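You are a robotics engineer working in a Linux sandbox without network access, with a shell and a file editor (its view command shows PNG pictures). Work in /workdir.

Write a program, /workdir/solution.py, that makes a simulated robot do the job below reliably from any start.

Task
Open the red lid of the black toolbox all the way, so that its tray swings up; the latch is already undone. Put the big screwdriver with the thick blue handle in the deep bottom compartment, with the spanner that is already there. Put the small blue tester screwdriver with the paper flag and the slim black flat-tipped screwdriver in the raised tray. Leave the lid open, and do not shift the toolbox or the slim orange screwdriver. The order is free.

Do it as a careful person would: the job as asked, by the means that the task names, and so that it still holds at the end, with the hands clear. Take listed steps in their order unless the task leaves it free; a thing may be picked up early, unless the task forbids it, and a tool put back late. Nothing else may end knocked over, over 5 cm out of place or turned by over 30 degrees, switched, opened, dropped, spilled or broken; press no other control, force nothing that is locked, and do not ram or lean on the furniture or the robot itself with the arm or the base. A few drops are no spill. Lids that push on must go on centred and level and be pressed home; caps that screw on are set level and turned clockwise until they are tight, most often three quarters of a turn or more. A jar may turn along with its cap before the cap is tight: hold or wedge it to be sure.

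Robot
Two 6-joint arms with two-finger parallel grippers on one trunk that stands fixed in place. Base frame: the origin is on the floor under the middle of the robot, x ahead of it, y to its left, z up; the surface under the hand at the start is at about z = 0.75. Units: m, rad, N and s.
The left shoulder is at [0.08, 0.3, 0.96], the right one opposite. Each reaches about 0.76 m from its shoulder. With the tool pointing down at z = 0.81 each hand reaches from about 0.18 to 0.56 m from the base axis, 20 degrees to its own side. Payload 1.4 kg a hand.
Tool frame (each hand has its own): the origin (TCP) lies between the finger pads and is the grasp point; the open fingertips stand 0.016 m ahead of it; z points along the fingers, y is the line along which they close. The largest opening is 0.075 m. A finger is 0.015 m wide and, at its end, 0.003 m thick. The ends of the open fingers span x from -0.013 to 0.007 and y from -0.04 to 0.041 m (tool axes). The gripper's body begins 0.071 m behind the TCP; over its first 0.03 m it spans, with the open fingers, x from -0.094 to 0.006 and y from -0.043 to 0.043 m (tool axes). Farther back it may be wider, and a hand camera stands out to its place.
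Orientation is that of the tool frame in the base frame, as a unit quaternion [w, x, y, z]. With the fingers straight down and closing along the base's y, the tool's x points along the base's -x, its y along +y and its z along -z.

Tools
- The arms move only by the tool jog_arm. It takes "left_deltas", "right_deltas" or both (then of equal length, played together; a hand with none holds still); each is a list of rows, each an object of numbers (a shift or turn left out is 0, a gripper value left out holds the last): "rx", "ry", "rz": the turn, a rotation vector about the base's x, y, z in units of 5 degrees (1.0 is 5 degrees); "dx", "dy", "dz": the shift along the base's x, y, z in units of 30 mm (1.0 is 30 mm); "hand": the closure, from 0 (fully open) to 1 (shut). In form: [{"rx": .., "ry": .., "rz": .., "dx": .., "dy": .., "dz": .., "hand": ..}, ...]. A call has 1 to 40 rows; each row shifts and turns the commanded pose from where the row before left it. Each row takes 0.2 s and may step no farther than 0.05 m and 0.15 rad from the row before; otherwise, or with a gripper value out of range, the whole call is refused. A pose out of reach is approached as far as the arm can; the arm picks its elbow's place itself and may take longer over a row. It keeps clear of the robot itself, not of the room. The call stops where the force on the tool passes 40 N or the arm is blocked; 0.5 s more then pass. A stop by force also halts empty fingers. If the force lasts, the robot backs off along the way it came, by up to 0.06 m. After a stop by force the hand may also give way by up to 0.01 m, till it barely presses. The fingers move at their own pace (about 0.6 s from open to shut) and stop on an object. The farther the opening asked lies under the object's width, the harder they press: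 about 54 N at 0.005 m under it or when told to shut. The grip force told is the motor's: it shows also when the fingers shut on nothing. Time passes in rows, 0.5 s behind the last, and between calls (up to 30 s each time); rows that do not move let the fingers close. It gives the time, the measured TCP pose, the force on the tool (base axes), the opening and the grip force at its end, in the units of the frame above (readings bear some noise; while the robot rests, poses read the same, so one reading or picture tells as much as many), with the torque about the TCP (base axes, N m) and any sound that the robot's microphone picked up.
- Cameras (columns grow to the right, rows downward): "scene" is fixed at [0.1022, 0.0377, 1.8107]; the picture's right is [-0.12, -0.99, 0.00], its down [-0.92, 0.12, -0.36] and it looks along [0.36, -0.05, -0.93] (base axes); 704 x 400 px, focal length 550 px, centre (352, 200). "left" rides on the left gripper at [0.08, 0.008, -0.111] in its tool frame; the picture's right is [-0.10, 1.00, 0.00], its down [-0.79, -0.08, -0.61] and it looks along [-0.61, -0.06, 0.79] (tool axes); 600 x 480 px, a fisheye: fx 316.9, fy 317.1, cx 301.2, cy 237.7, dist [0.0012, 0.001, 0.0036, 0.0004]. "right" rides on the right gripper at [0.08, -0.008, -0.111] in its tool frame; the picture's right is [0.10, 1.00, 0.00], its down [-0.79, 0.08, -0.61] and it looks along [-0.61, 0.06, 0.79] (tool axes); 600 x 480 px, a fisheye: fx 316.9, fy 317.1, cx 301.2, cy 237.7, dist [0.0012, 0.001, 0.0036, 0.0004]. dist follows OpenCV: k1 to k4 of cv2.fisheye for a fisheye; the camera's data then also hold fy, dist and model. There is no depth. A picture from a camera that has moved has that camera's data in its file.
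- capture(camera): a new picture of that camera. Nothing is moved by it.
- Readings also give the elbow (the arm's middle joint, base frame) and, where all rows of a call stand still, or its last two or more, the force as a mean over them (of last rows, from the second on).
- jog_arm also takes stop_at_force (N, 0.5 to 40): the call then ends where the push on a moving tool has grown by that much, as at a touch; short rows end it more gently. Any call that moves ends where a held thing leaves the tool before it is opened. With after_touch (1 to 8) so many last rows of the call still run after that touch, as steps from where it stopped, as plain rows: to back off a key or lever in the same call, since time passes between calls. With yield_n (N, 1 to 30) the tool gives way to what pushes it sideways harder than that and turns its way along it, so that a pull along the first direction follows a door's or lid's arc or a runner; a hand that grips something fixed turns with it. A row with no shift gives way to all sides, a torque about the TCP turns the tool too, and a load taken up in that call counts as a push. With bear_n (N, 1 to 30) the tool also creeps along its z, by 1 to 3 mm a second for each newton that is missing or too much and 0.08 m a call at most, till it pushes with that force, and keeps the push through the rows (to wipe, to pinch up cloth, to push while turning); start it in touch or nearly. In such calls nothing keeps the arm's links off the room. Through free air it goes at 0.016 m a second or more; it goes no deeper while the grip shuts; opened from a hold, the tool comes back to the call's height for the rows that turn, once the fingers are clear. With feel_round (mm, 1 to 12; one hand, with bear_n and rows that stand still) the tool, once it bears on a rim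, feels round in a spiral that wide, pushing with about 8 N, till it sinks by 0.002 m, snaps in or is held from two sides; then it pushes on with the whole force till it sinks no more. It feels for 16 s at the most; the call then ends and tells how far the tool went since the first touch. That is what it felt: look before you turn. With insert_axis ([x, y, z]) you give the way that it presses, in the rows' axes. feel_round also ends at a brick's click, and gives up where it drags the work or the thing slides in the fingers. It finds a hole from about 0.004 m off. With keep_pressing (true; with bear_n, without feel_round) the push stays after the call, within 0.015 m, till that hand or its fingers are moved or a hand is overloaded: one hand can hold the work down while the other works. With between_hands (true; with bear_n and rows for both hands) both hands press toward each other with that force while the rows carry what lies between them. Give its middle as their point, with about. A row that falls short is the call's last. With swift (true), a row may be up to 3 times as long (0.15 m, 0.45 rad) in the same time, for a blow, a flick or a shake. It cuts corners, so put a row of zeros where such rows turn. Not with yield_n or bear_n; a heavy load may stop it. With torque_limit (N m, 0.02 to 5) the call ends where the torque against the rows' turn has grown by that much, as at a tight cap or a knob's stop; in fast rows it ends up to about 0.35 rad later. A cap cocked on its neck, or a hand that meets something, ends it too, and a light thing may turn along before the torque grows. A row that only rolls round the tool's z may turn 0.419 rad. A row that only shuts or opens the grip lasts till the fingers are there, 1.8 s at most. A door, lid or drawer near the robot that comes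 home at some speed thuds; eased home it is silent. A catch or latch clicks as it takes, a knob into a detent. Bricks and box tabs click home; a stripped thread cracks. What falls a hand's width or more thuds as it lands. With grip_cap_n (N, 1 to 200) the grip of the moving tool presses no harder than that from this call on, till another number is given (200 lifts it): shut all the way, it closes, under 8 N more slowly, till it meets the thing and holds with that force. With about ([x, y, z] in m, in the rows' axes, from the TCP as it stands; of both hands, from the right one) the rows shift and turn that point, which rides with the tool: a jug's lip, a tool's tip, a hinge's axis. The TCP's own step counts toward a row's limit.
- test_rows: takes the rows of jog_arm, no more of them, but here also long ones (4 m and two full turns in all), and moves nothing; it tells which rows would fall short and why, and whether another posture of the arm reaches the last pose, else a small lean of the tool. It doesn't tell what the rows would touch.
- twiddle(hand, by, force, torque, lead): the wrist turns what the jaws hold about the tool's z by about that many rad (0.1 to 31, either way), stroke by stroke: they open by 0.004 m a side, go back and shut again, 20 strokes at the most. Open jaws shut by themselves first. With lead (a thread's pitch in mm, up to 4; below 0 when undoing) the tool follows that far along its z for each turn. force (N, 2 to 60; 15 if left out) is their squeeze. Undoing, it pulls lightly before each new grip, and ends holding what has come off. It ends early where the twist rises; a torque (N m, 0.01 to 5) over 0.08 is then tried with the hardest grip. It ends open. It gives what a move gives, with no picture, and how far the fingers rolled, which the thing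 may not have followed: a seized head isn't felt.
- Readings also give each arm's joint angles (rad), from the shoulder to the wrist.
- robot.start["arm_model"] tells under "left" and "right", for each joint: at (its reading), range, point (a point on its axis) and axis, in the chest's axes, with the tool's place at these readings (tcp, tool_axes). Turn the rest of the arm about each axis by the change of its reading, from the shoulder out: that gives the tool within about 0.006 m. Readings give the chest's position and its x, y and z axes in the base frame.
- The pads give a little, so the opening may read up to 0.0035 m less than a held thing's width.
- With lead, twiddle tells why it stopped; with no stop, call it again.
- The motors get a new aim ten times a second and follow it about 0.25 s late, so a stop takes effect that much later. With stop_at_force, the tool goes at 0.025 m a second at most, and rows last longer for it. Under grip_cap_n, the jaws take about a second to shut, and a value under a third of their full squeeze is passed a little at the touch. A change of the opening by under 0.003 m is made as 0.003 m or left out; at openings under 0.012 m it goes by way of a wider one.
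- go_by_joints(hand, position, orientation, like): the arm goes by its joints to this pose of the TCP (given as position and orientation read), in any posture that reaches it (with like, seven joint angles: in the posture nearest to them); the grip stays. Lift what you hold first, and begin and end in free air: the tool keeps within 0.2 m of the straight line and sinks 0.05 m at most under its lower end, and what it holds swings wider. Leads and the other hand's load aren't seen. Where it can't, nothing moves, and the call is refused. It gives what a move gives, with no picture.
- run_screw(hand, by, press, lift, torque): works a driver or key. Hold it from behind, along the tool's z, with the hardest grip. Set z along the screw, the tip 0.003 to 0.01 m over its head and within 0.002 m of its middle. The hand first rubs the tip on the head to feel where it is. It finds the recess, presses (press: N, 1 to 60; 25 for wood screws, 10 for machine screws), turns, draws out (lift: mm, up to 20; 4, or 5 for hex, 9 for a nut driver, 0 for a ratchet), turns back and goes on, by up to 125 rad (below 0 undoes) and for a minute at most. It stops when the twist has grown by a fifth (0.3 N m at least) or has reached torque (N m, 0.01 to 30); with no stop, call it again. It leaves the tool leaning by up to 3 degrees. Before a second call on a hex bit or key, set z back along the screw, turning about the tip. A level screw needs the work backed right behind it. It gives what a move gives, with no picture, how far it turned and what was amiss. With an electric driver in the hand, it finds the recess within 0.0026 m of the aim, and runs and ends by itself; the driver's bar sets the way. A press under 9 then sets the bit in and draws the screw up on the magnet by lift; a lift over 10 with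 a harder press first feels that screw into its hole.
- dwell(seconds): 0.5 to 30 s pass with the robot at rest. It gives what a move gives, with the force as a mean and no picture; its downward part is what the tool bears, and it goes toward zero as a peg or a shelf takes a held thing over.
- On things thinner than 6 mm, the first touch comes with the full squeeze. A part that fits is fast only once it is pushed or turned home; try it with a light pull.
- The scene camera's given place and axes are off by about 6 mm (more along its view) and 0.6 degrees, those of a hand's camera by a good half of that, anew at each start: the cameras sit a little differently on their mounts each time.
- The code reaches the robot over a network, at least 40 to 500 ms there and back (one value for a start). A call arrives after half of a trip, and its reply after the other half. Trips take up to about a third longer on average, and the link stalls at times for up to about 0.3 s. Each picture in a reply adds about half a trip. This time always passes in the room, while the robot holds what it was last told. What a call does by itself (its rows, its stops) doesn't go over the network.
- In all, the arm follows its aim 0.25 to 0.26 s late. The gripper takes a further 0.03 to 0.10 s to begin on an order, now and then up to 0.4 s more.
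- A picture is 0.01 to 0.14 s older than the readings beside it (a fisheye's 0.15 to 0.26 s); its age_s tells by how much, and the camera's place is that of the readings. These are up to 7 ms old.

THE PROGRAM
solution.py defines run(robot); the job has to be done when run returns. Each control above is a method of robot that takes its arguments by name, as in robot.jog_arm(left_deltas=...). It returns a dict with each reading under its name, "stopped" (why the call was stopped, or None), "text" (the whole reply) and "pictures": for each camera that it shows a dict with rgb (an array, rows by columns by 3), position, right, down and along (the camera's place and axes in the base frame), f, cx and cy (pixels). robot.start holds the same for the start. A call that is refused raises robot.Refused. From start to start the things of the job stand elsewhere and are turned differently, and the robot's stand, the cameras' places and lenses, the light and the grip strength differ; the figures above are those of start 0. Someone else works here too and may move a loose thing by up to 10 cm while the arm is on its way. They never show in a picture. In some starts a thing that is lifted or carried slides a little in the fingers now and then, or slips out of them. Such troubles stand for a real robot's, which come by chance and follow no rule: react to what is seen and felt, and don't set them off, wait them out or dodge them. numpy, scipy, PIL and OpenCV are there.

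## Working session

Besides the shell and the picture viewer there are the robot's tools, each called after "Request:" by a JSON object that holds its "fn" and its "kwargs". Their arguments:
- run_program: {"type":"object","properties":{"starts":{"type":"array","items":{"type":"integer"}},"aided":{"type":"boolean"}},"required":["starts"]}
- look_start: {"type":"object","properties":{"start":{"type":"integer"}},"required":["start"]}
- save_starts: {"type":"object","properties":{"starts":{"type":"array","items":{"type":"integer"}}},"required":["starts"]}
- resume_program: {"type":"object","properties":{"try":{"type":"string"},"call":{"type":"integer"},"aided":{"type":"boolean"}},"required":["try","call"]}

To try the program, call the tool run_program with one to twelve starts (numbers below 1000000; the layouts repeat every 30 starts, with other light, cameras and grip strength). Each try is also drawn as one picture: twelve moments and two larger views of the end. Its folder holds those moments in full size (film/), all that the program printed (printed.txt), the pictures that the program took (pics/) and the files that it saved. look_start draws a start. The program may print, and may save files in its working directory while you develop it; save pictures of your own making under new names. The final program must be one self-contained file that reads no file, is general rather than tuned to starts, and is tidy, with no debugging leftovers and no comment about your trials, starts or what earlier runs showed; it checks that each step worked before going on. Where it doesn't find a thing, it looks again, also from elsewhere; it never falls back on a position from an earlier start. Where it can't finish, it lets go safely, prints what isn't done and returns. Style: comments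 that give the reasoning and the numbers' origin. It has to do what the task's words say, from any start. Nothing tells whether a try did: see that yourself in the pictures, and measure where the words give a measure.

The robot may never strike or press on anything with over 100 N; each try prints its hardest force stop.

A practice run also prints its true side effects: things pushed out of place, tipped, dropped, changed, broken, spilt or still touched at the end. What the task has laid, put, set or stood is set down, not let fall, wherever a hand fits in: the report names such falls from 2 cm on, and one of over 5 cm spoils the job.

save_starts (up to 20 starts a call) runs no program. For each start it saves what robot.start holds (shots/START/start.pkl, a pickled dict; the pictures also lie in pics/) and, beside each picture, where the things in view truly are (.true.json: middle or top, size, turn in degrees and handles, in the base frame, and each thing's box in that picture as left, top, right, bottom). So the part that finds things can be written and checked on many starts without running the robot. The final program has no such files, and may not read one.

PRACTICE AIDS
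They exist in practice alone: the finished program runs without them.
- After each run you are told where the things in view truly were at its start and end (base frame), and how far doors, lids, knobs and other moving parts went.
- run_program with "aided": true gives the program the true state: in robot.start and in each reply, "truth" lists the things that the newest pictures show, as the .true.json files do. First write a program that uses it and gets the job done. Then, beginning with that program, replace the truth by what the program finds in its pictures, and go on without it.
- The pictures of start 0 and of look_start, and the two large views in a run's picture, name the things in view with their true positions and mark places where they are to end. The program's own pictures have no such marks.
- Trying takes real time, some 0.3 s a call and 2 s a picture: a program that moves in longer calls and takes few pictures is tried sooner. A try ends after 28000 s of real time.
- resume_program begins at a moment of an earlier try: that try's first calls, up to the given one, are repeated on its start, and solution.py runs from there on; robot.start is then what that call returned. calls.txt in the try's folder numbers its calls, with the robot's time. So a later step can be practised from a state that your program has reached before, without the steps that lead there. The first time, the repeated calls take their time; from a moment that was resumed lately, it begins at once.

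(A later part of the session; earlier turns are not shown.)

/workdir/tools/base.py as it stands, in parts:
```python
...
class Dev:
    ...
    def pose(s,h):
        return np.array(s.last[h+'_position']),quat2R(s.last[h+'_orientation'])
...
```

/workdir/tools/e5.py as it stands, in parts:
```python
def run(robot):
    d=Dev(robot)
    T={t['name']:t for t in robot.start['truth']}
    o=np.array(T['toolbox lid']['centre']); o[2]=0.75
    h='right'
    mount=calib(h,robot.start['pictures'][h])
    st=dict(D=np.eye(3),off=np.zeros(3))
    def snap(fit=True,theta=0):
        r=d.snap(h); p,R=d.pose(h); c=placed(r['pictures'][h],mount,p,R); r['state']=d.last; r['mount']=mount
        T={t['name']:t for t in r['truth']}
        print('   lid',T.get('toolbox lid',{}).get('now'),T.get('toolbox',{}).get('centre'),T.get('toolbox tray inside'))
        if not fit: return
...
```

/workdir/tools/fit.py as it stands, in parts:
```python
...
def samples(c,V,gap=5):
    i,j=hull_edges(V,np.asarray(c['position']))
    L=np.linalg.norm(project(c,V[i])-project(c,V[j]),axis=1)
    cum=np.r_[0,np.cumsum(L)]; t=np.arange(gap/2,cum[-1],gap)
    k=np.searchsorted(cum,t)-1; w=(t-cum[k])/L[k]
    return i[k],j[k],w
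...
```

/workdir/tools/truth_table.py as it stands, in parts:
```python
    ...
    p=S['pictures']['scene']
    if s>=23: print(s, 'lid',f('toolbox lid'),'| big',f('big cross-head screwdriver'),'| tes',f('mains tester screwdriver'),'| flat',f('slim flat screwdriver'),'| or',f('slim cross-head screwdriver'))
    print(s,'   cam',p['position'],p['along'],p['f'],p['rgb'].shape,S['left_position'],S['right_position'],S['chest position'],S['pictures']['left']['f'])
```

View /workdir/pics/a.png

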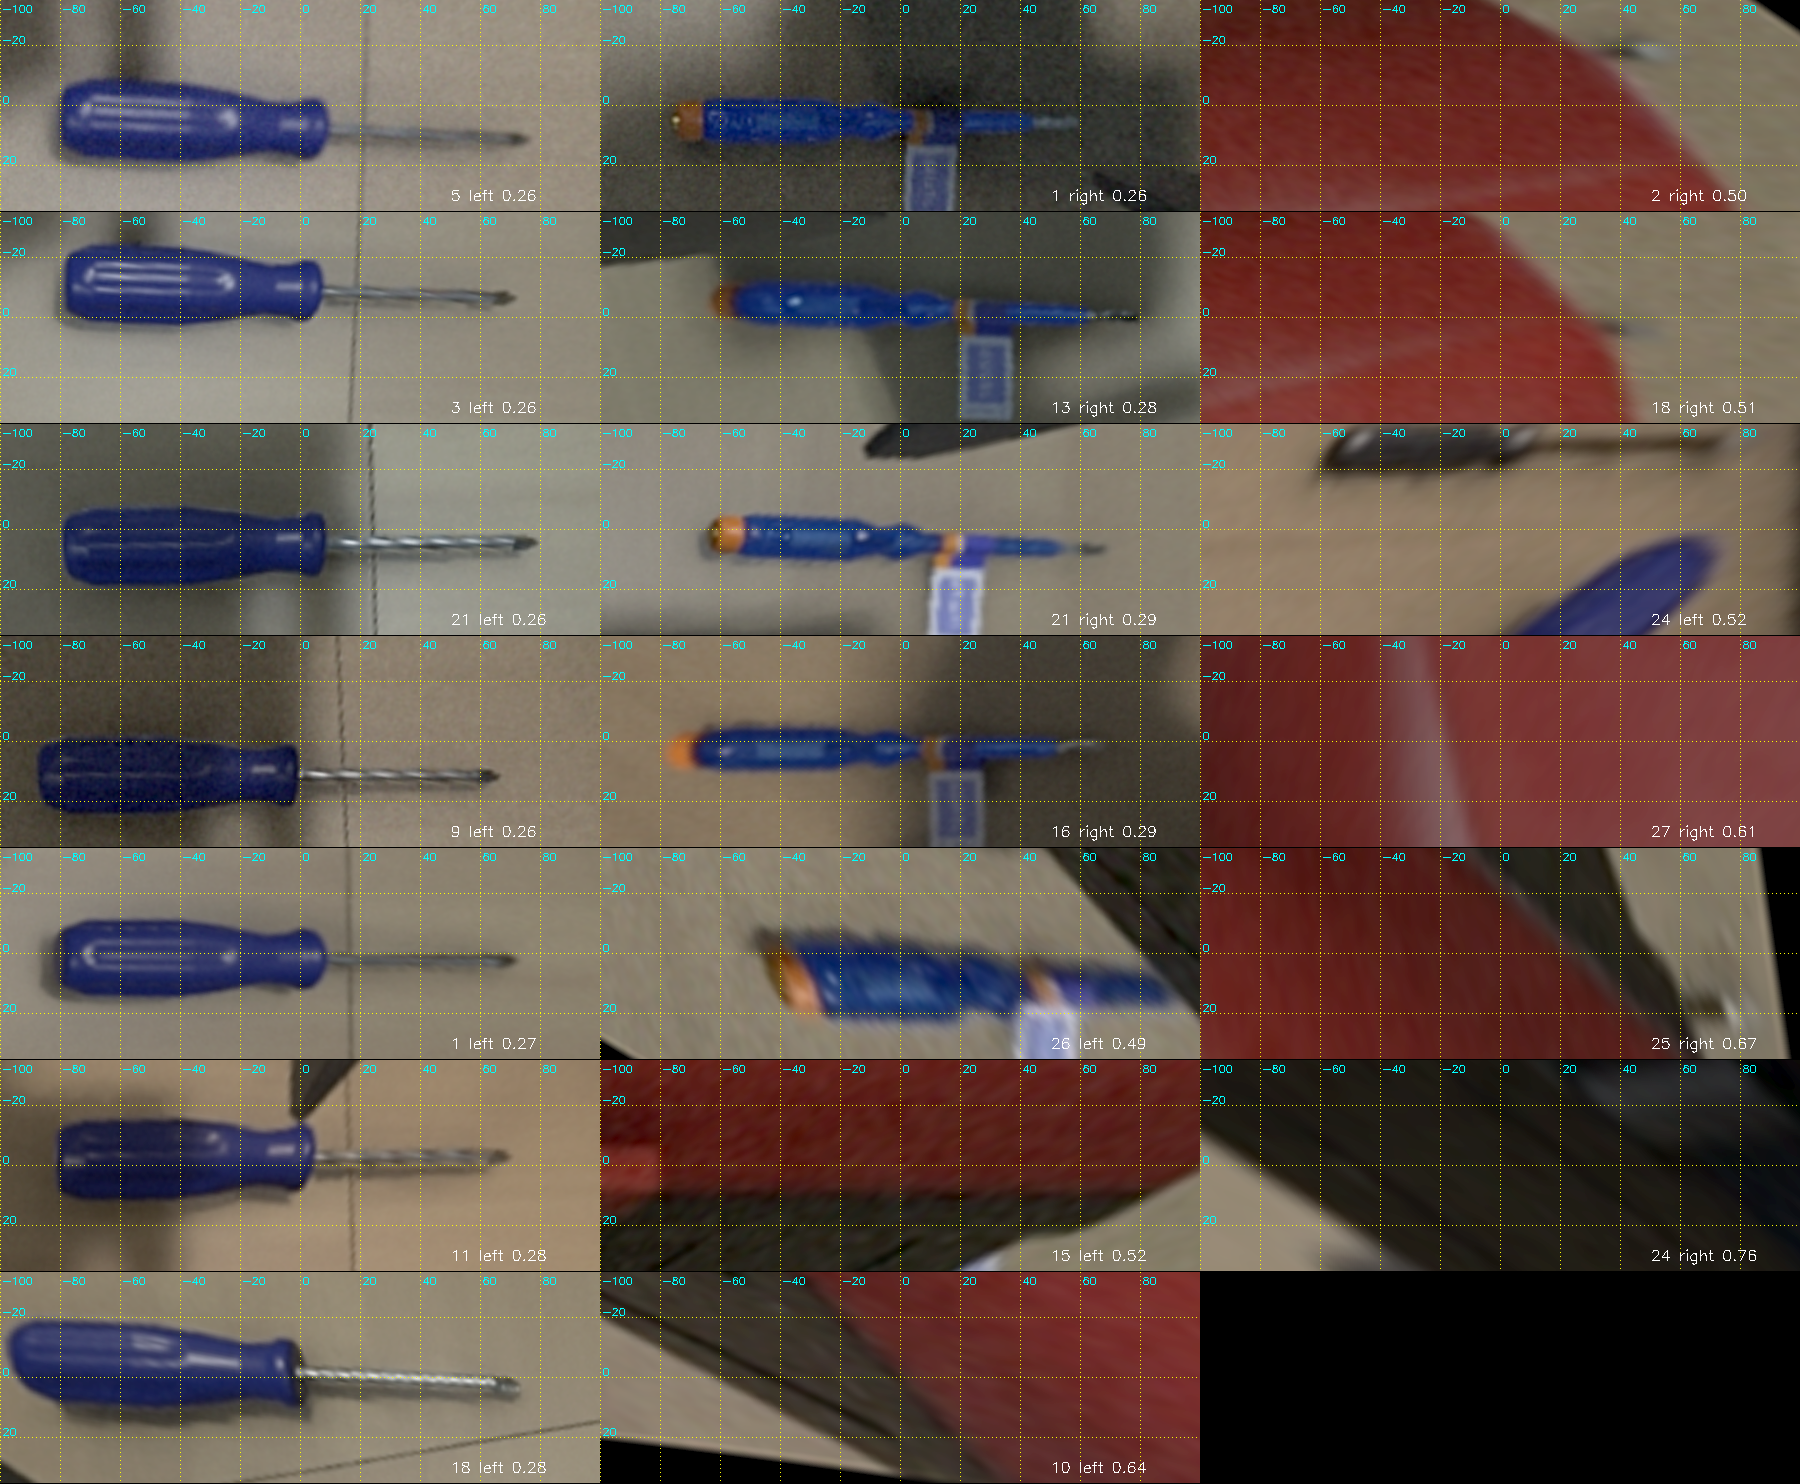

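```bash
mkdir -p /workdir/src; cd /workdir; cat > src/a_geometry.py <<'E'
"""Opens the toolbox and stows three screwdrivers in it.

The arms' readings are off by millimetres and degrees, and the box is so light that a finger drags it. So the box
itself serves as the calibration target: every picture of it refines one estimate of the box's place and of the arms'
and cameras' errors. Grasps, places and paths are then planned against a model of the box and the hands.

Lengths are in metres and angles in radians, except in tables that are marked as mm.
"""
import cv2
import numpy as np
from scipy.interpolate import BSpline
from scipy.ndimage import map_coordinates
from scipy.optimize import least_squares, minimize
from scipy.spatial.transform import Rotation

MM, DEG = 0.001, np.pi / 180
TABLE = 0.75
UP = np.array([0.0, 0.0, 1.0])


class Setback(Exception):
    """A step did not work out; the job goes on with a fresh look."""


# ---------------------------------------------------------------------------------------------------------- geometry
# These helpers take single values or stacks of them alike.

def turn(axis, angle):
    """Rotation about the x (0), y (1) or z (2) axis."""
    i, j = (axis + 1) % 3, (axis + 2) % 3
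    R = np.zeros(np.shape(angle) + (3, 3))
    R[..., axis, axis] = 1
    R[..., i, i] = R[..., j, j] = np.cos(angle)
    R[..., j, i] = np.sin(angle)
    R[..., i, j] = -np.sin(angle)
    return R


def spin(vector):
    return Rotation.from_rotvec(vector).as_matrix()


def rotvec(R):
    return Rotation.from_matrix(R).as_rotvec()


def apply(R, v):
    return (R @ np.asarray(v)[..., None])[..., 0]


def vec(*parts):
    return np.stack(np.broadcast_arrays(*parts), -1).astype(float)


def norm(v):
    return np.sqrt((v * v).sum(-1))


def unit(v):
    return v / (norm(v)[..., None] + 1e-12)


def over(x):
    return np.maximum(x, 0)


def lowest(cost, low, high, starts, rounds=40):
    """Minimises a cost that takes a stack of parameter rows, from each start. Returns (cost, parameters)."""
    low, span = np.asarray(low, float), np.asarray(high, float) - low
    probe = np.vstack([np.zeros(len(low)), 1e-4 * np.eye(len(low))])

    def with_slope(u):
        c = cost(low + (u + probe) * span)
        return c[0], (c[1:] - c[0]) / 1e-4

    fits = [minimize(with_slope, np.clip((s - low) / (span + 1e-12), 0, 1), jac=True, method='L-BFGS-B',
                     bounds=[(0, 1)] * len(low), options={'maxiter': rounds, 'maxfun': 2 * rounds, 'ftol': 1e-4})
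            for s in starts]
    best = min(fits, key=lambda fit: fit.fun)
    return best.fun, low + best.x * span


def search(cost, low, high, samples=300, keep=3):
    """The same for a cost with several valleys: starts from the best of many random samples."""
    rows = np.random.default_rng(0).uniform(low, high, (samples, len(low)))
    return lowest(cost, low, high, rows[np.argsort(cost(rows))[:keep]])


# -------------------------------------------------------------------------------------------------------- kinematics
# Link lengths and ranges are those of robot.start["arm_model"]. The joints are: swing about the vertical, shoulder
# pitch, elbow (0 is straight), wrist pitch, wrist yaw and tool roll.

SIDES = {'left': 1, 'right': -1}
UPPER_ARM, FOREARM, NECK, KINK = 0.264, 0.2522, 0.074, 0.2402
WRIST = np.array([-0.0443, 0, -0.167])          # where the last two axes cross, in the tool frame
DOWN = np.diag([-1.0, 1.0, -1.0])               # the tool pointing straight down
JOINT_HIGH = np.array([2.0, 2.059, 2.81, 1.536, 1.45, 2.059])
JOINT_LOW = np.array([-2.0, -1.536, 0.0, -1.536, -1.45, -2.059])


def shoulder(side):
    return np.array([0.06, 0.3 * side, 0.96])


def forward(side, q):
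    """Tool position and orientation for joint angles, and the places of elbow, wrist pitch and wrist."""
    a = q[..., 1]
    b = a + q[..., 2]
    c = b + KINK + q[..., 3]
    out = 0.02 + np.cumsum(vec(UPPER_ARM * np.sin(a), FOREARM * np.sin(b), NECK * np.sin(c)), -1)
    up = np.cumsum(vec(UPPER_ARM * np.cos(a), FOREARM * np.cos(b), NECK * np.cos(c)), -1)
    links = shoulder(side) + vec(out * np.cos(q[..., :1]), out * np.sin(q[..., :1]), up)
    R = turn(2, q[..., 0]) @ turn(1, c - np.pi) @ turn(0, q[..., 4]) @ turn(2, q[..., 5]) @ DOWN
    return links[..., 2, :] - R @ WRIST, R, links


def inverse(side, p, R):
    """Joint angles for a tool pose. Out of reach the elbow angle comes out negative, the more so the farther."""
    w = p + R @ WRIST - shoulder(side)
    swing = np.arctan2(w[..., 1], w[..., 0])
    M = turn(2, -swing) @ R @ DOWN
    c = np.pi + np.arctan2(M[..., 0, 2], M[..., 2, 2])
    x = np.hypot(w[..., 0], w[..., 1]) - 0.02 - NECK * np.sin(c)
    z = w[..., 2] - NECK * np.cos(c)
    cos = (x * x + z * z - UPPER_ARM ** 2 - FOREARM ** 2) / (2 * UPPER_ARM * FOREARM)
    elbow = np.arccos(np.clip(cos, -1, 1))
    a = np.arctan2(x, z) - np.arctan2(FOREARM * np.sin(elbow), UPPER_ARM + FOREARM * np.cos(elbow))
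    return vec(swing, a, elbow - np.sqrt(2 * over(cos - 1)), c - a - elbow - KINK,
               -np.arcsin(np.clip(M[..., 1, 2], -1, 1)), np.arctan2(M[..., 1, 0], M[..., 1, 1]))


def spare(q):
    """How far each joint is from its limit. For the elbow this is the reach that is left, 0.1 for each 10 mm."""
    room = np.minimum(q - JOINT_LOW, JOINT_HIGH - q)
    room[..., 2] = np.minimum(0.645 * q[..., 2] * abs(q[..., 2]), JOINT_HIGH[2] - q[..., 2])
    return room


def strain(q):
    """Cost of a posture: nothing with 0.2 to spare, which covers the arm's errors, and steep under 0.08."""
    room = spare(q)
    return ((over(0.2 - room) / 0.1) ** 2 + (over(0.08 - room) / 0.015) ** 2).sum(-1)


def attitude(heading, pitch=0.0, lean=0.0):
    """The tool over a rod that lies along heading: pitched along the rod, and leaning about it."""
    return turn(2, heading) @ turn(0, lean) @ turn(1, -np.asarray(pitch)) @ DOWN


# ------------------------------------------------------------------------------------------------------------ shapes
# The hand, in mm in the tool frame. The body is as the robot's data sheet gives it. The fingers are wedges, measured
# in the hand cameras' pictures; each row is a section: its z, its far edge in x (the near one is at 7), its thickness.

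FULL_OPENING = 0.075
FINGER = np.array([[14.5, -5, 3], [5, -13, 4], [-5, -21, 5], [-16, -28, 8], [-28, -36, 13], [-40, -43, 18],
                   [-52, -52, 22], [-65, -60, 22]]) * MM
TIP_CORNERS = np.array([[7, 0, 14.5], [-5, 0, 14.5]]) * MM
BODY_BALLS = np.array(
    [[x, y, -84, 16] for x in (-80, -56, -32, -8) for y in (-29, -10, 10, 29)]
    + [[x, y, z, 0] for x in (-94, -61, -27, 6) for y in (-43, 43) for z in (-68, -100)]
    + [[-44, 0, -125, 36], [88, 0, -121, 22]]                           # roll motor and camera
    + [[x, 0, -125, 11] for x in (0, 20, 40, 60)]) * MM                 # the camera's stalk
LINK_RADIUS = 0.045


def hand_balls(opening):
    """Rows of (x, y, z, radius) that cover a hand; the fingers come first."""
    fingers = [[x, s * (opening / 2 + thick - MM), z, MM]
               for z, far, thick in FINGER for x in np.linspace(far, 7 * MM, 3) for s in (1, -1)]
    return np.vstack([fingers, BODY_BALLS])


FINGER_BALLS = 6 * len(FINGER)

# The toolbox, in mm, measured by fitting pictures taken from several sides. Its frame stands on the table under the
# middle of the shut lid, with x toward the hinge. Blocks are (x0, x1, y0, y1, z0, z1) and mirrored in y.
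HINGE = np.array([75, 0, 95]) * MM
LID_RADIUS = 0.145                              # from the hinge to the lid's front face; the catch stands out 8 mm more
LID_OPEN = 120 * DEG
LATCH = [-92, -69, -24, 24, 48, 86]
SHUT_BLOCKS = np.array([[-70, 78, -139, 139, 0, 135], [-78, -70, -17, 17, 95, 103], LATCH]) * MM
OPEN_BLOCKS = np.array([
    [-70, -63, -139, 139, 0, 95], [61, 78, -139, 139, 0, 97], [-70, 78, 126, 139, 0, 95], LATCH,        # walls
    [-63, 61, -126, 126, 0, 4], [-8, 16, -105, 105, 0, 14],                                             # floor, spanner
    [47, 51, -126, 126, 109, 136], [115, 120, -126, 126, 109, 136], [47, 120, 120, 126, 109, 136],      # tray walls
    [47, 120, -126, 126, 109, 112], [20, 60, 126, 136, 80, 122]]) * MM                                  # its floor, links
LID_BLOCKS = np.array([[-64, 64, -132, 132, 124, 135], [-78, -64, -138, 138, 95, 125],                  # as if shut
                       [-70, 70, 131, 138, 95, 125]]) * MM
# Where a screwdriver's middle may be laid: ranges of x and y, the floor's height, and the most that it may lie askew.
# The tray's left end is kept free for the bits that lie there.
BAYS = {'bottom': ((-0.05, 0.045), (-0.035, 0.04), 0.004, 35 * DEG),
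        'tray': ((0.06, 0.106), (-0.04, 0.005), 0.112, 8 * DEG)}


def to_blocks(points, blocks):
    """Signed distance from each point to the nearest block."""
    x, y, z = points[..., 0], abs(points[..., 1]), points[..., 2]
    nearest = np.inf
    for x0, x1, y0, y1, z0, z1 in blocks:
        dx, dy, dz = np.maximum(x0 - x, x - x1), np.maximum(y0 - y, y - y1), np.maximum(z0 - z, z - z1)
        inside = np.minimum(np.maximum(np.maximum(dx, dy), dz), 0)
        nearest = np.minimum(nearest, np.sqrt(over(dx) ** 2 + over(dy) ** 2 + over(dz) ** 2) + inside)
    return nearest


class Screwdriver:
    """A screwdriver's shape and, once it has been seen, its place: the middle of its length and its tip's heading."""

    def __init__(self, name, bay, grip, sections):
        """sections: (from, to, radius, colour) in mm along its axis; grip: where on the axis it is taken."""
        self.name, self.bay, self.grip = name, bay, grip * MM
        stations = [(s, radius, colour) for a, b, radius, colour in sections
                    for s in np.arange(a + 4, b, 8.0)]
        self.along = np.array([s[0] for s in stations]) * MM
        self.radius = np.array([s[1] for s in stations]) * MM
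        self.colour = np.array([s[2] for s in stations])
        self.thickness = 2 * self.radius.max()
        self.middle = self.heading = None
        self.stowed = False

    def axis(self):
        return turn(2, self.heading)[:, 0]

    def balls(self, middle, axis):
        """Rows of (x, y, z, radius) that cover it when it lies so."""
        points = middle[..., None, :] + self.along[::2, None] * axis[..., None, :]
        return np.concatenate([points, np.broadcast_to(self.radius[::2, None], points.shape[:-1] + (1,))], -1)

    def distance(self, points):
        offset = points - self.middle
        along = np.clip(offset @ self.axis(), self.along[0], self.along[-1])
        return norm(offset - along[..., None] * self.axis()) - np.interp(along, self.along, self.radius)


def screwdrivers():
    """Measured in pictures from above. They are taken by the handle, as near their balance point as it is thick."""
    return [
        Screwdriver('the big blue screwdriver', 'bottom', -38,
                    [(-79, -31, 12.5, 'blue'), (-31, -15, 11, 'blue'), (-15, 9, 9, 'blue'), (9, 79, 2.3, 'metal')]),
        Screwdriver('the slim black screwdriver', 'tray', -26, [(-67, 3, 5.2, 'black'), (3, 67, 1.7, 'metal')]),
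        Screwdriver('the blue tester', 'tray', -34,
                    [(-68, -60, 6.5, 'orange'), (-58, -18, 7, 'blue'), (-18, 6, 4.5, 'blue'), (20, 52, 3, 'blue'),
                     (52, 68, 1.3, 'metal')]),
        Screwdriver('the orange screwdriver', None, -26, [(-68, 2, 5.2, 'orange'), (2, 68, 1.7, 'metal')])]


E
cat > src/d_plan.py <<'E'
# ---------------------------------------------------------------------------------------------------------- planning

STAND_OFF = 0.04        # a grasp is approached straight along the fingers from this far
LET_GO = 0.008          # the fingers open by this much to let go
TRAVEL_GAP = 0.03       # kept from everything on the way; covers the errors of an arm that has not yet seen the box


def crowding(gaps, wanted):
    """Cost of passing closer than wanted: 1 for 4 mm too close, and steep under 3 mm from touching."""
    return (over(wanted - gaps).max(-1) / 0.004) ** 2 + (over(np.minimum(wanted, 0.003) - gaps).max(-1) / 0.001) ** 2


def spread(tool):
    """The opening for a grasp: 10 mm to spare on either side."""
    return tool.thickness + 0.02


def grasp_pose(tool, flip, pitch, lean, slide):
    """The tool pose at which the shut fingers hold the handle and their lowest corner is on what it lies on."""
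    R = attitude(tool.heading + flip * np.pi, pitch, lean)
    rise = attitude(tool.heading + flip * np.pi, 0.0, lean) @ -UP
    corner = TIP_CORNERS[0] + np.clip(0.5 - pitch, 0, 1)[..., None] * (TIP_CORNERS[1] - TIP_CORNERS[0])
    radius = tool.thickness / 2
    depth = (radius - (radius + 0.002) * abs(np.sin(lean))) / np.cos(lean) - 0.006 * np.sin(abs(pitch)) * (
        1 - np.minimum(abs(2 * pitch), 1))
    spot = tool.middle + (tool.grip + slide)[..., None] * tool.axis()
    return spot - depth[..., None] * rise - apply(R, corner), R


def in_hand(tool, p, R):
    """The screwdriver's middle and axis in the tool frame, once the fingers have centred it."""
    back = np.swapaxes(R, -1, -2)
    spot, axis = apply(back, tool.middle + tool.grip * tool.axis() - p), back @ tool.axis()
    axis = unit(axis * [1, 0, 1])
    return spot * [1, 0, 1] - tool.grip * axis, axis


def grasp_cost(world, arm, tool, flip, x):
    """x: pitch, lean, slide. Leaning lifts one fingertip off the table, which a slim handle bears badly."""
    p, R = grasp_pose(tool, flip, *x.T)
    cost = (x[:, 0] / 0.6) ** 2 + (x[:, 1] / (0.12 + 6 * tool.thickness)) ** 2 + (x[:, 2] / 0.01) ** 2
    for back in (0, STAND_OFF):
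        q = arm.joints(p - back * R[..., 2], R)
        gaps = world.gaps(arm, q, hand_balls(spread(tool)), ignore=tool, grounded=True)
        cost += strain(q) + crowding(gaps, 0.016)
    return cost


GRASP_RANGE = np.array([[-35 * DEG, -30 * DEG, -0.015], [42 * DEG, 30 * DEG, 0.008]])


def lay_pose(world, tool, hold, flip, x):
    """x: the screwdriver's middle (x, y) in the box frame, its gap to the floor, its skew and dip, the hand's lean."""
    middle, axis = hold
    floor = BAYS[tool.bay][2]
    frame = turn(2, world.box_yaw + (0.5 + flip) * np.pi + x[:, 3]) @ turn(1, x[:, 4]) @ turn(0, x[:, 5])
    own_y = vec(0, np.sign(-axis[..., 0]), 0)
    own = np.stack(np.broadcast_arrays(axis, own_y, np.cross(axis, own_y)), -1)
    R = frame @ np.swapaxes(own, -1, -2)
    return world.from_box(vec(x[:, 0], x[:, 1], floor + tool.thickness / 2 + x[:, 2])) - apply(R, middle), R


def lay_cost(world, arm, tool, hold, flip, x):
    p, R = lay_pose(world, tool, hold, flip, x)
    load = tool.balls(*hold)
    hand = hand_balls(tool.thickness + LET_GO)
    balls = np.concatenate([np.broadcast_to(hand, load.shape[:-2] + hand.shape), load], -2)
    cost = (x[:, 2] / 0.007) ** 2 + (x[:, 3] / 0.5) ** 2 + (x[:, 4] / 0.1) ** 2 + (x[:, 5] / 0.6) ** 2
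    cost += ((x[:, 1] - np.mean(BAYS[tool.bay][1])) / 0.04) ** 2
    for back in (0, 0.025):
        q = arm.joints(p - back * R[..., 2], R)
        cost += strain(q) + crowding(world.gaps(arm, q, balls, ignore=tool), 0.011)
    return cost


def lay_range(tool):
    (x0, x1), (y0, y1), _, skew = BAYS[tool.bay]
    return np.array([[x0, y0, 0.003, -skew, -0.3, -70 * DEG], [x1, y1, 0.04, skew, 0.3, 70 * DEG]])


def plan_stowing(world, arm, tool, flips):
    """The best grasp and place together, since the grasp decides how the hand will stand in the box."""
    def cost(x):
        hold = in_hand(tool, *grasp_pose(tool, flips[0], *x[:, :3].T))
        return grasp_cost(world, arm, tool, flips[0], x[:, :3]) + lay_cost(world, arm, tool, hold, flips[1], x[:, 3:])

    return search(cost, *np.hstack([GRASP_RANGE, lay_range(tool)]), samples=600)


E
cat > /tmp/plan1.py <<'E'
import sys,pickle,time
exec(open('src/a_geometry.py').read()+open('src/d_plan.py').read())
np.set_printoptions(precision=1,suppress=True,linewidth=170)
class Arm:
    def __init__(s,n): s.name=n; s.side=SIDES[n]
    def joints(s,p,R): return inverse(s.side,p,R)
class World:
    def from_box(s,P): return s.box+P@turn(2,s.box_yaw).T
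    def gaps(s,arm,q,balls,ignore=None,grounded=False):
        p,R,links=forward(arm.side,q)
        P=p[...,None,:]+balls[...,:3]@np.swapaxes(R,-1,-2)
        mid=links[...,:1,:]+(links[...,1:2,:]-links[...,:1,:])*np.array([[0.5],[0.75]])
        P=np.concatenate([P,mid,links[...,1:,:]],-2); r=np.concatenate([balls[...,3],np.full(balls.shape[:-2]+(4,),LINK_RADIUS)],-1)
        B=(P-s.box)@turn(2,s.box_yaw)
        d=np.minimum(to_blocks(B,OPEN_BLOCKS),to_blocks(HINGE+(B-HINGE)@turn(1,LID_OPEN),LID_BLOCKS))
        for t in s.tools:
            if t is not ignore and t.middle is not None: d=np.minimum(d,t.distance(P))
        h=P[...,2]-TABLE
        if grounded: h[...,:FINGER_BALLS]=1
        return np.minimum(d,h)-r
L=pickle.load(open('/tmp/L.pkl','rb'))
names=['big cross-head screwdriver','slim flat screwdriver','mains tester screwdriver','slim cross-head screwdriver']
for s in map(int,sys.argv[1:]):
    w=World(); w.box=np.r_[L[s]['toolbox lid']['centre'][:2],TABLE]; w.box_yaw=0.; w.tools=screwdrivers()
    for t,n in zip(w.tools,names):
        if n in L[s]: t.middle=np.array(L[s][n]['centre']); t.heading=L[s][n]['yaw']*DEG
    for t in w.tools[:3]:
        if t.middle is None: print(s,t.name,'unseen'); continue
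        t0=time.time()
        res=sorted([(plan_stowing(w,Arm(h),t,(a,b)),h,a,b) for h in SIDES for a in (0,1) for b in (0,1)],key=lambda r:r[0][0])
        (c,x),h,a,b=res[0]; arm=Arm(h)
        g=grasp_cost(w,arm,t,a,x[None,:3])[0]
        print(f'{s:2d} {t.name[4:12]} {h[0]} {a}{b} c {c:6.1f} g {g:5.1f} next {res[1][0][0]:6.1f}',x/[DEG,DEG,MM,MM,MM,MM,DEG,DEG,DEG],f'{time.time()-t0:.1f}s')
        p,R=lay_pose(w,t,in_hand(t,*grasp_pose(t,a,*x[None,:3].T)),b,x[None,3:])
        t.middle=w.from_box(np.array([x[3],x[4],BAYS[t.bay][2]+t.thickness/2])); t.heading=(0.5+b)*np.pi+x[6]
E
export OMP_NUM_THREADS=1; python3 /tmp/plan1.py 0 1 19
```

```text
 0 big blue l 01 c    6.2 g   0.5 next    7.7 [19.6 -1.9  4.2 -8.4 13.3 13.5 -5.3  4.1  8. ] 4.6s
 0 slim bla l 11 c    4.7 g   0.4 next    5.7 [-18.9   2.6  -1.9  77.8  -6.7  11.1  -3.1   3.2  27.2] 3.7s
 0 blue tes r 10 c    5.5 g   0.7 next    7.2 [ 13.6   8.   -0.6  90.4 -18.6  12.    4.7   0.4 -29.3] 4.1s
 1 big blue l 01 c    5.7 g   0.4 next    5.8 [ 11.   -3.7   4.5 -14.1  15.9  11.8  -2.8   5.4   3.2] 3.8s
 1 slim bla l 01 c    3.7 g   1.3 next    4.3 [37.9 -2.7 -2.4 71.  -9.2  8.7 -4.3  1.9  5.3] 4.3s
 1 blue tes r 00 c    2.0 g   0.1 next    3.5 [  8.8  -2.6  -1.9  93.  -16.6   7.4  -3.3   3.   -1.8] 3.8s
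19 big blue r 00 c   14.9 g   4.0 next   32.2 [ 20.4 -28.3   5.2  33.1 -15.6  15.1   5.8  -3.  -31.9] 4.7s
19 slim bla l 01 c   21.9 g   1.4 next   50.9 [39.6  2.3  2.4 79.6  5.  22.7  1.   5.6 61. ] 2.7s
19 blue tes r 00 c   11.4 g   0.9 next   14.7 [ 25.3  -4.   -4.6  83.  -25.2  16.3   3.4   4.7 -49.9] 2.5s
```

```bash
cd /workdir; export OMP_NUM_THREADS=1 OPENBLAS_NUM_THREADS=1; python3 /tmp/plan1.py $(seq 2 15) > /tmp/p1.txt & python3 /tmp/plan1.py $(seq 16 29) > /tmp/p2.txt; wait; cat /tmp/p1.txt /tmp/p2.txt
```

```text
 2 big blue r 00 c    5.3 g   0.2 next    5.5 [  8.2  -6.2   1.1 -12.3   0.2  12.4  -2.1   3.7  -1.7] 4.0s
 2 slim bla r 00 c    6.5 g   4.6 next    6.5 [  9.2 -20.4   2.   79.  -19.    8.2   2.4   0.   -7.1] 4.0s
 2 blue tes r 11 c    4.5 g   0.3 next    4.5 [ 17.8   2.5  -0.1  86.  -12.   11.1   6.9   3.1   8.8] 3.9s
 3 big blue l 01 c    5.5 g   0.0 next    5.6 [ 4.8 -0.1 -0.2 -1.3  4.2 13.4 -1.4  4.2  6. ] 3.8s
 3 slim bla l 01 c    3.9 g   1.0 next    5.6 [ 31.2   3.   -2.5  73.1 -10.9   9.7  -4.3   1.9  12.8] 3.8s
 3 blue tes r 00 c    3.1 g   0.6 next    5.2 [ 26.1   2.9  -0.9  90.7 -20.8   9.2   2.5   1.   -6.2] 3.1s
 4 big blue l 01 c    6.5 g   0.9 next   10.8 [24.7 -7.1 -3.4  0.5  4.1 13.6 -0.9  4.2 13. ] 3.8s
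 4 slim bla l 01 c    6.3 g   1.1 next   20.8 [33.8  3.4 -0.8 82.8 -7.7 11.8 -1.1  2.9 34.8] 3.2s
 4 blue tes r 10 c    6.1 g   1.0 next    6.8 [ 24.3   1.8   6.2  78.5 -26.7  12.4   6.4   2.6 -26.4] 2.2s
 5 big blue l 01 c    5.5 g   0.0 next    5.6 [ 5.8  0.4 -0.4  1.3  1.7 13.5 -1.1  4.2  5.4] 4.5s
 5 slim bla l 11 c    3.5 g   0.5 next    3.6 [-20.6  -3.5  -0.7  77.7  -8.5   9.1  -8.    3.3  11.5] 4.4s
 5 blue tes r 10 c    4.3 g   0.2 next    5.4 [ 13.2  -0.6   1.8  88.1 -36.2  11.4   5.6  -2.5  -9.3] 2.7s
 6 big blue r 00 c   10.0 g   4.5 next   13.4 [ 34.4 -27.2   1.3   1.5  -0.2  13.3   1.6   4.2  -7.3] 3.9s
 6 slim bla l 10 c   28.8 g   1.8 next 1016.2 [ 41.    3.8   4.8  60.    4.7  29.4  -6.9   7.1 -55.2] 2.7s
 6 blue tes r 10 c    5.8 g   2.4 next    6.4 [ -8.2  17.6  -1.9  83.4 -24.1   9.1  -2.9   4.2 -27.3] 3.2s
 7 big blue r 00 c    8.5 g   3.0 next    9.4 [ 29.9 -22.8  -0.7   2.5   2.7  13.5  -0.6   4.2  -5.5] 4.4s
 7 slim bla r 00 c   17.8 g  14.5 next   19.7 [ 42.  -27.7 -15.   83.  -19.2   8.2   0.3   3.4 -29.5] 3.5s
 7 blue tes r 11 c    5.7 g   0.3 next    6.7 [17.9  2.8 -0.2 77.1 -3.9 13.2 -6.7  2.8 28.2] 2.2s
 8 big blue l 10 c    6.9 g   1.4 next    6.9 [ 18.   16.2   1.2  30.9   8.8   7.5   6.1   5.8 -24.4] 3.6s
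 8 slim bla l 01 c    5.6 g   1.3 next   12.3 [ 38.   -2.5  -1.4  82.3 -12.6  11.3   1.4   2.5  27.2] 4.3s
 8 blue tes r 00 c    5.3 g   0.4 next    8.0 [ 20.3  -2.5  -1.6  88.2 -19.   11.6  -6.9   4.  -25.5] 3.3s
 9 big blue l 01 c    5.5 g   0.0 next    5.6 [ 2.  -0.1 -0.2  1.1  3.5 13.5 -1.   4.2  5.2] 4.7s
 9 slim bla l 11 c    3.8 g   1.1 next    4.4 [-19.9   4.7   1.8  72.4  -9.1   9.1  -4.2   2.6  10.4] 3.7s
 9 blue tes r 10 c    3.9 g   0.6 next    5.0 [ -2.4   8.7  -0.9  88.8 -17.5  10.1   3.3   0.5 -15.8] 3.3s
10 big blue l 01 c    5.2 g   0.5 next    6.0 [  8.5  -9.2   3.2 -15.6  16.1  11.4   0.3   4.6   2.3] 4.0s
10 slim bla l 10 c    8.9 g   5.4 next   11.1 [ 26.2 -21.8   1.3  81.   -4.1   9.2   4.6   4.2 -24.4] 2.7s
10 blue tes r 00 c    7.3 g   0.2 next    7.4 [ 11.1   2.3  -2.8  78.4 -27.1  14.3   4.5   4.  -35.2] 3.8s
11 big blue l 01 c    6.0 g   0.4 next    8.3 [16.9  1.9  3.1 -1.7 11.9 13.4 -3.6  4.2 11.5] 4.9s
11 slim bla l 11 c    6.7 g   2.2 next    7.1 [-4.8 15.1 -0.3 79.9 -3.1 10.7 -7.9  2.8 32. ] 3.8s
11 blue tes r 10 c    4.8 g   0.2 next    6.6 [  5.5  -5.   -1.4  89.7 -37.   11.7   2.5  -0.5 -21.7] 3.3s
12 big blue l 10 c    6.0 g   0.4 next    6.6 [ 17.3  -5.8  -0.6   3.1   6.5  13.3  -7.8   4.2 -11. ] 3.6s
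12 slim bla l 00 c    6.2 g   1.8 next    6.3 [ -9.3 -13.6   0.   83.6  -1.7  10.6  -6.9   3.2 -28.5] 4.1s
12 blue tes r 01 c    6.4 g   0.4 next    6.8 [-18.1  -1.4   2.1  85.7 -24.8  13.7   4.3   2.   27.9] 3.9s
13 big blue l 01 c    6.9 g   1.2 next    7.5 [36.9 -2.2 -2.5 10.2  3.7 13.5 10.7  4.2  7.6] 4.5s
13 slim bla l 10 c    9.7 g   1.2 next   12.4 [ 36.1   1.1   2.8  91.8  -0.1  12.9   2.2   4.7 -40.1] 3.6s
13 blue tes r 10 c    4.5 g   0.2 next    5.6 [ -7.1   3.7  -1.6  80.1 -35.4  10.3   1.4   4.3 -27.6] 3.2s
14 big blue l 10 c    5.9 g   0.4 next    8.4 [17.  -4.1  2.4 -6.2  6.3 13.5  4.1  4.2 -6.8] 3.8s
14 slim bla l 11 c    4.6 g   0.8 next    4.6 [ -3.    8.8  -1.8  78.2 -13.5  10.5  -3.7   2.7  26. ] 3.5s
14 blue tes r 00 c    5.6 g   0.3 next    9.8 [ 18.1   2.   -0.5  92.3 -17.1  11.1   1.6   2.9 -34.3] 2.8s
15 big blue l 01 c    5.5 g   0.0 next    5.5 [-0.4  0.5 -0.1 -1.1 -0.1 13.7 -0.7  4.2  3.7] 3.7s
15 slim bla l 00 c    3.5 g   0.4 next    3.6 [-18.8  -2.8  -1.9  79.8 -21.7   9.7   4.6   3.3 -14.3] 3.4s
15 blue tes l 01 c    9.0 g   3.9 next   10.1 [ 14.9  21.1  -2.2  77.3 -11.9  13.2  -0.1   1.   22.2] 4.9s
16 big blue r 10 c    5.6 g   0.7 next    5.8 [ 11.7 -11.1   2.2 -14.8  -0.2  12.9   0.3   4.9  -0.5] 4.3s
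16 slim bla r 11 c    3.4 g   1.3 next    4.0 [ 36.3  -3.5   1.6  80.9 -14.5   8.3  -4.5   2.5   2.9] 4.8s
16 blue tes r 10 c    4.0 g   0.0 next    5.1 [-0.1  0.6  2.1 70.4 -2.4  9.7  5.   3.7 -7.2] 2.8s
17 big blue l 01 c    7.2 g   1.5 next   11.6 [33.1  6.9 -5.8 -0.9  4.4 12.8 -2.3  4.2 13.2] 3.0s
17 slim bla l 01 c    7.3 g   1.0 next   17.0 [31.9 -2.3 -2.2 92.9 -6.5 12.4 -2.1  2.9 44.1] 2.8s
17 blue tes r 10 c    5.9 g   0.6 next    6.5 [ 19.9   6.   -1.3  83.1 -20.9  11.5   7.5   3.9 -36.3] 3.0s
18 big blue r 10 c    6.0 g   1.4 next    6.3 [ 20.8  15.5   1.1 -14.6   0.3  12.5  -2.6   3.5   0.7] 4.8s
18 slim bla r 01 c    8.9 g   6.9 next    8.9 [ 16.3 -24.8   5.1  80.  -17.1   8.3  -0.5   0.3   9.6] 4.7s
18 blue tes r 00 c    4.8 g   0.0 next    5.4 [-0.4 -0.8  1.1 72.4 -6.4 14.1  5.7  0.8 -7.6] 2.4s
19 big blue r 00 c   14.9 g   4.0 next   32.2 [ 20.4 -28.3   5.2  33.1 -15.6  15.1   5.8  -3.  -31.9] 4.7s
19 slim bla l 01 c   21.9 g   1.4 next   50.9 [39.6  2.3  2.4 79.6  5.  22.7  1.   5.6 61. ] 2.9s
19 blue tes r 00 c   11.4 g   0.9 next   14.7 [ 25.3  -4.   -4.6  83.  -25.2  16.3   3.4   4.7 -49.9] 2.8s
20 big blue r 10 c    8.1 g   2.5 next    9.3 [ 32.2  18.9  -2.1  26.9 -14.9  10.6  12.1   1.  -23.2] 4.1s
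20 slim bla r 11 c    3.3 g   1.3 next    3.8 [ 36.4   4.4  -0.2  74.6 -22.1   8.2  -4.1   1.8   2.1] 3.9s
20 blue tes r 00 c    3.0 g   0.2 next    6.0 [ 13.9  -0.6  -1.3  91.9 -20.2   8.8   1.9   1.8  -9.6] 2.9s
21 big blue l 01 c    5.5 g   0.0 next    5.6 [ 2.4 -0.3 -0.3 -8.2  3.  13.5  1.5  4.1  4.8] 4.4s
21 slim bla l 11 c    4.2 g   1.2 next    4.5 [ -5.  -11.   -0.1  74.1  -6.6   9.6  -7.4   2.2  17.7] 3.5s
21 blue tes r 00 c    3.7 g   0.8 next    6.8 [ 26.    3.9  -2.7  89.9 -22.4   9.2  -3.    3.4 -15.4] 3.4s
22 big blue l 00 c    6.0 g   0.4 next    6.1 [-15.1   4.5  -2.9   3.9  14.8  13.5  -3.4   4.1 -11. ] 4.0s
22 slim bla l 01 c    5.9 g   0.4 next    6.4 [ 17.4   1.9  -3.6  84.6 -11.8  11.9  -1.3   3.4  38.1] 3.2s
22 blue tes r 00 c    8.0 g   1.4 next   23.3 [ 35.6  -4.4  -4.1  79.2 -27.   11.5   3.8   3.  -36.7] 3.2s
23 big blue l 11 c   41.7 g   1.9 next   87.4 [ -3.3 -16.2  -8.9 -16.5  -4.   16.1   3.   10.8  66.7] 4.3s
23 slim bla r 11 c   14.7 g   5.2 next   22.0 [ 42.   16.8   2.3  91.1 -24.1  14.8  -6.    3.7  41.6] 3.6s
23 blue tes r 10 c   10.0 g   1.8 next   10.7 [ 10.9 -12.1  -7.5  94.9 -21.8  11.4   5.3   2.4 -48.9] 3.2s
24 big blue r 01 c    5.5 g   0.0 next    5.6 [-4.3 -0.6  0.  -6.6  3.8 13.5 -0.5  4.   4.6] 4.4s
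24 slim bla r 11 c    6.4 g   3.9 next    6.6 [  1.9 -20.    0.7  78.  -16.5   8.8   2.8   1.9  15.5] 4.0s
24 blue tes r 00 c    5.6 g   0.3 next    6.0 [-12.7   4.1   0.6  96.9  -1.1   7.2  -1.4   1.8 -20.7] 3.1s
25 big blue l 00 c   17.0 g   2.0 next   53.0 [-13.5 -10.6  -6.9  25.1  31.   18.7  -7.9   3.3 -28.5] 4.1s
25 slim bla l 10 c   15.6 g   1.6 next   26.4 [ 38.    6.    1.   81.4   5.   19.7   0.7   5.1 -44.9] 2.9s
25 blue tes r 01 c    7.6 g   0.7 next    9.1 [  2.4   8.3  -4.4  83.1 -20.1  14.4   2.7   2.6  35.8] 2.9s
26 big blue l 11 c    5.7 g   0.1 next    6.1 [ 6.7 -1.7 -0.5  0.3 -5.3 13.3 -0.7  4.2 11.9] 2.9s
26 slim bla l 01 c    5.8 g   1.4 next    7.9 [ 35.4   6.3  -1.3  82.6 -13.5  11.1   0.2   3.5  29.9] 3.5s
26 blue tes l 01 c    7.6 g   0.8 next    9.7 [ 29.3  -1.3  -2.2  79.2 -14.3  14.5   2.9   4.9  30. ] 4.2s
27 big blue l 11 c   19.7 g   4.7 next   21.3 [ 17.9  29.2  -8.2  -4.3  28.7  20.5 -30.8   5.3  21.6] 4.4s
27 slim bla l 01 c    7.9 g   1.2 next   46.4 [ 34.   -4.4   0.2  90.9 -13.   12.5  -3.6   1.6  42.5] 3.5s
27 blue tes r 00 c    4.4 g   0.5 next    6.6 [ 24.4   0.9  -0.9  76.2 -20.7   9.1   3.6   6.2 -21.6] 2.4s
28 big blue l 11 c   73.2 g   0.9 next   86.0 [ 20.1  -9.1  -2.8 -15.1   3.7  31.1 -10.5  -0.5  30.4] 3.7s
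28 slim bla l 01 c    7.7 g   1.5 next    9.4 [31.2  1.6 -7.9 83.5 -6.9 12.2 -1.1  3.9 39.2] 2.9s
28 blue tes r 10 c    7.9 g   0.4 next    9.5 [ 14.8  -3.6  -2.6  78.4 -40.   14.    8.    2.5 -36.2] 2.4s
29 big blue l 10 c    5.6 g   0.1 next    5.9 [ 10.7  -0.1   0.2  -1.1   2.5  13.4  -2.3   4.2 -10.1] 4.8s
29 slim bla l 11 c    4.4 g   1.1 next    4.6 [-27.3   3.5  -1.6  86.5  -5.1  10.    3.1   3.1  17.6] 3.0s
29 blue tes r 00 c    5.8 g   0.5 next    6.0 [ 18.6   4.7  -0.1  81.7 -34.7  12.7   0.5   0.1 -29.6] 3.4s
```

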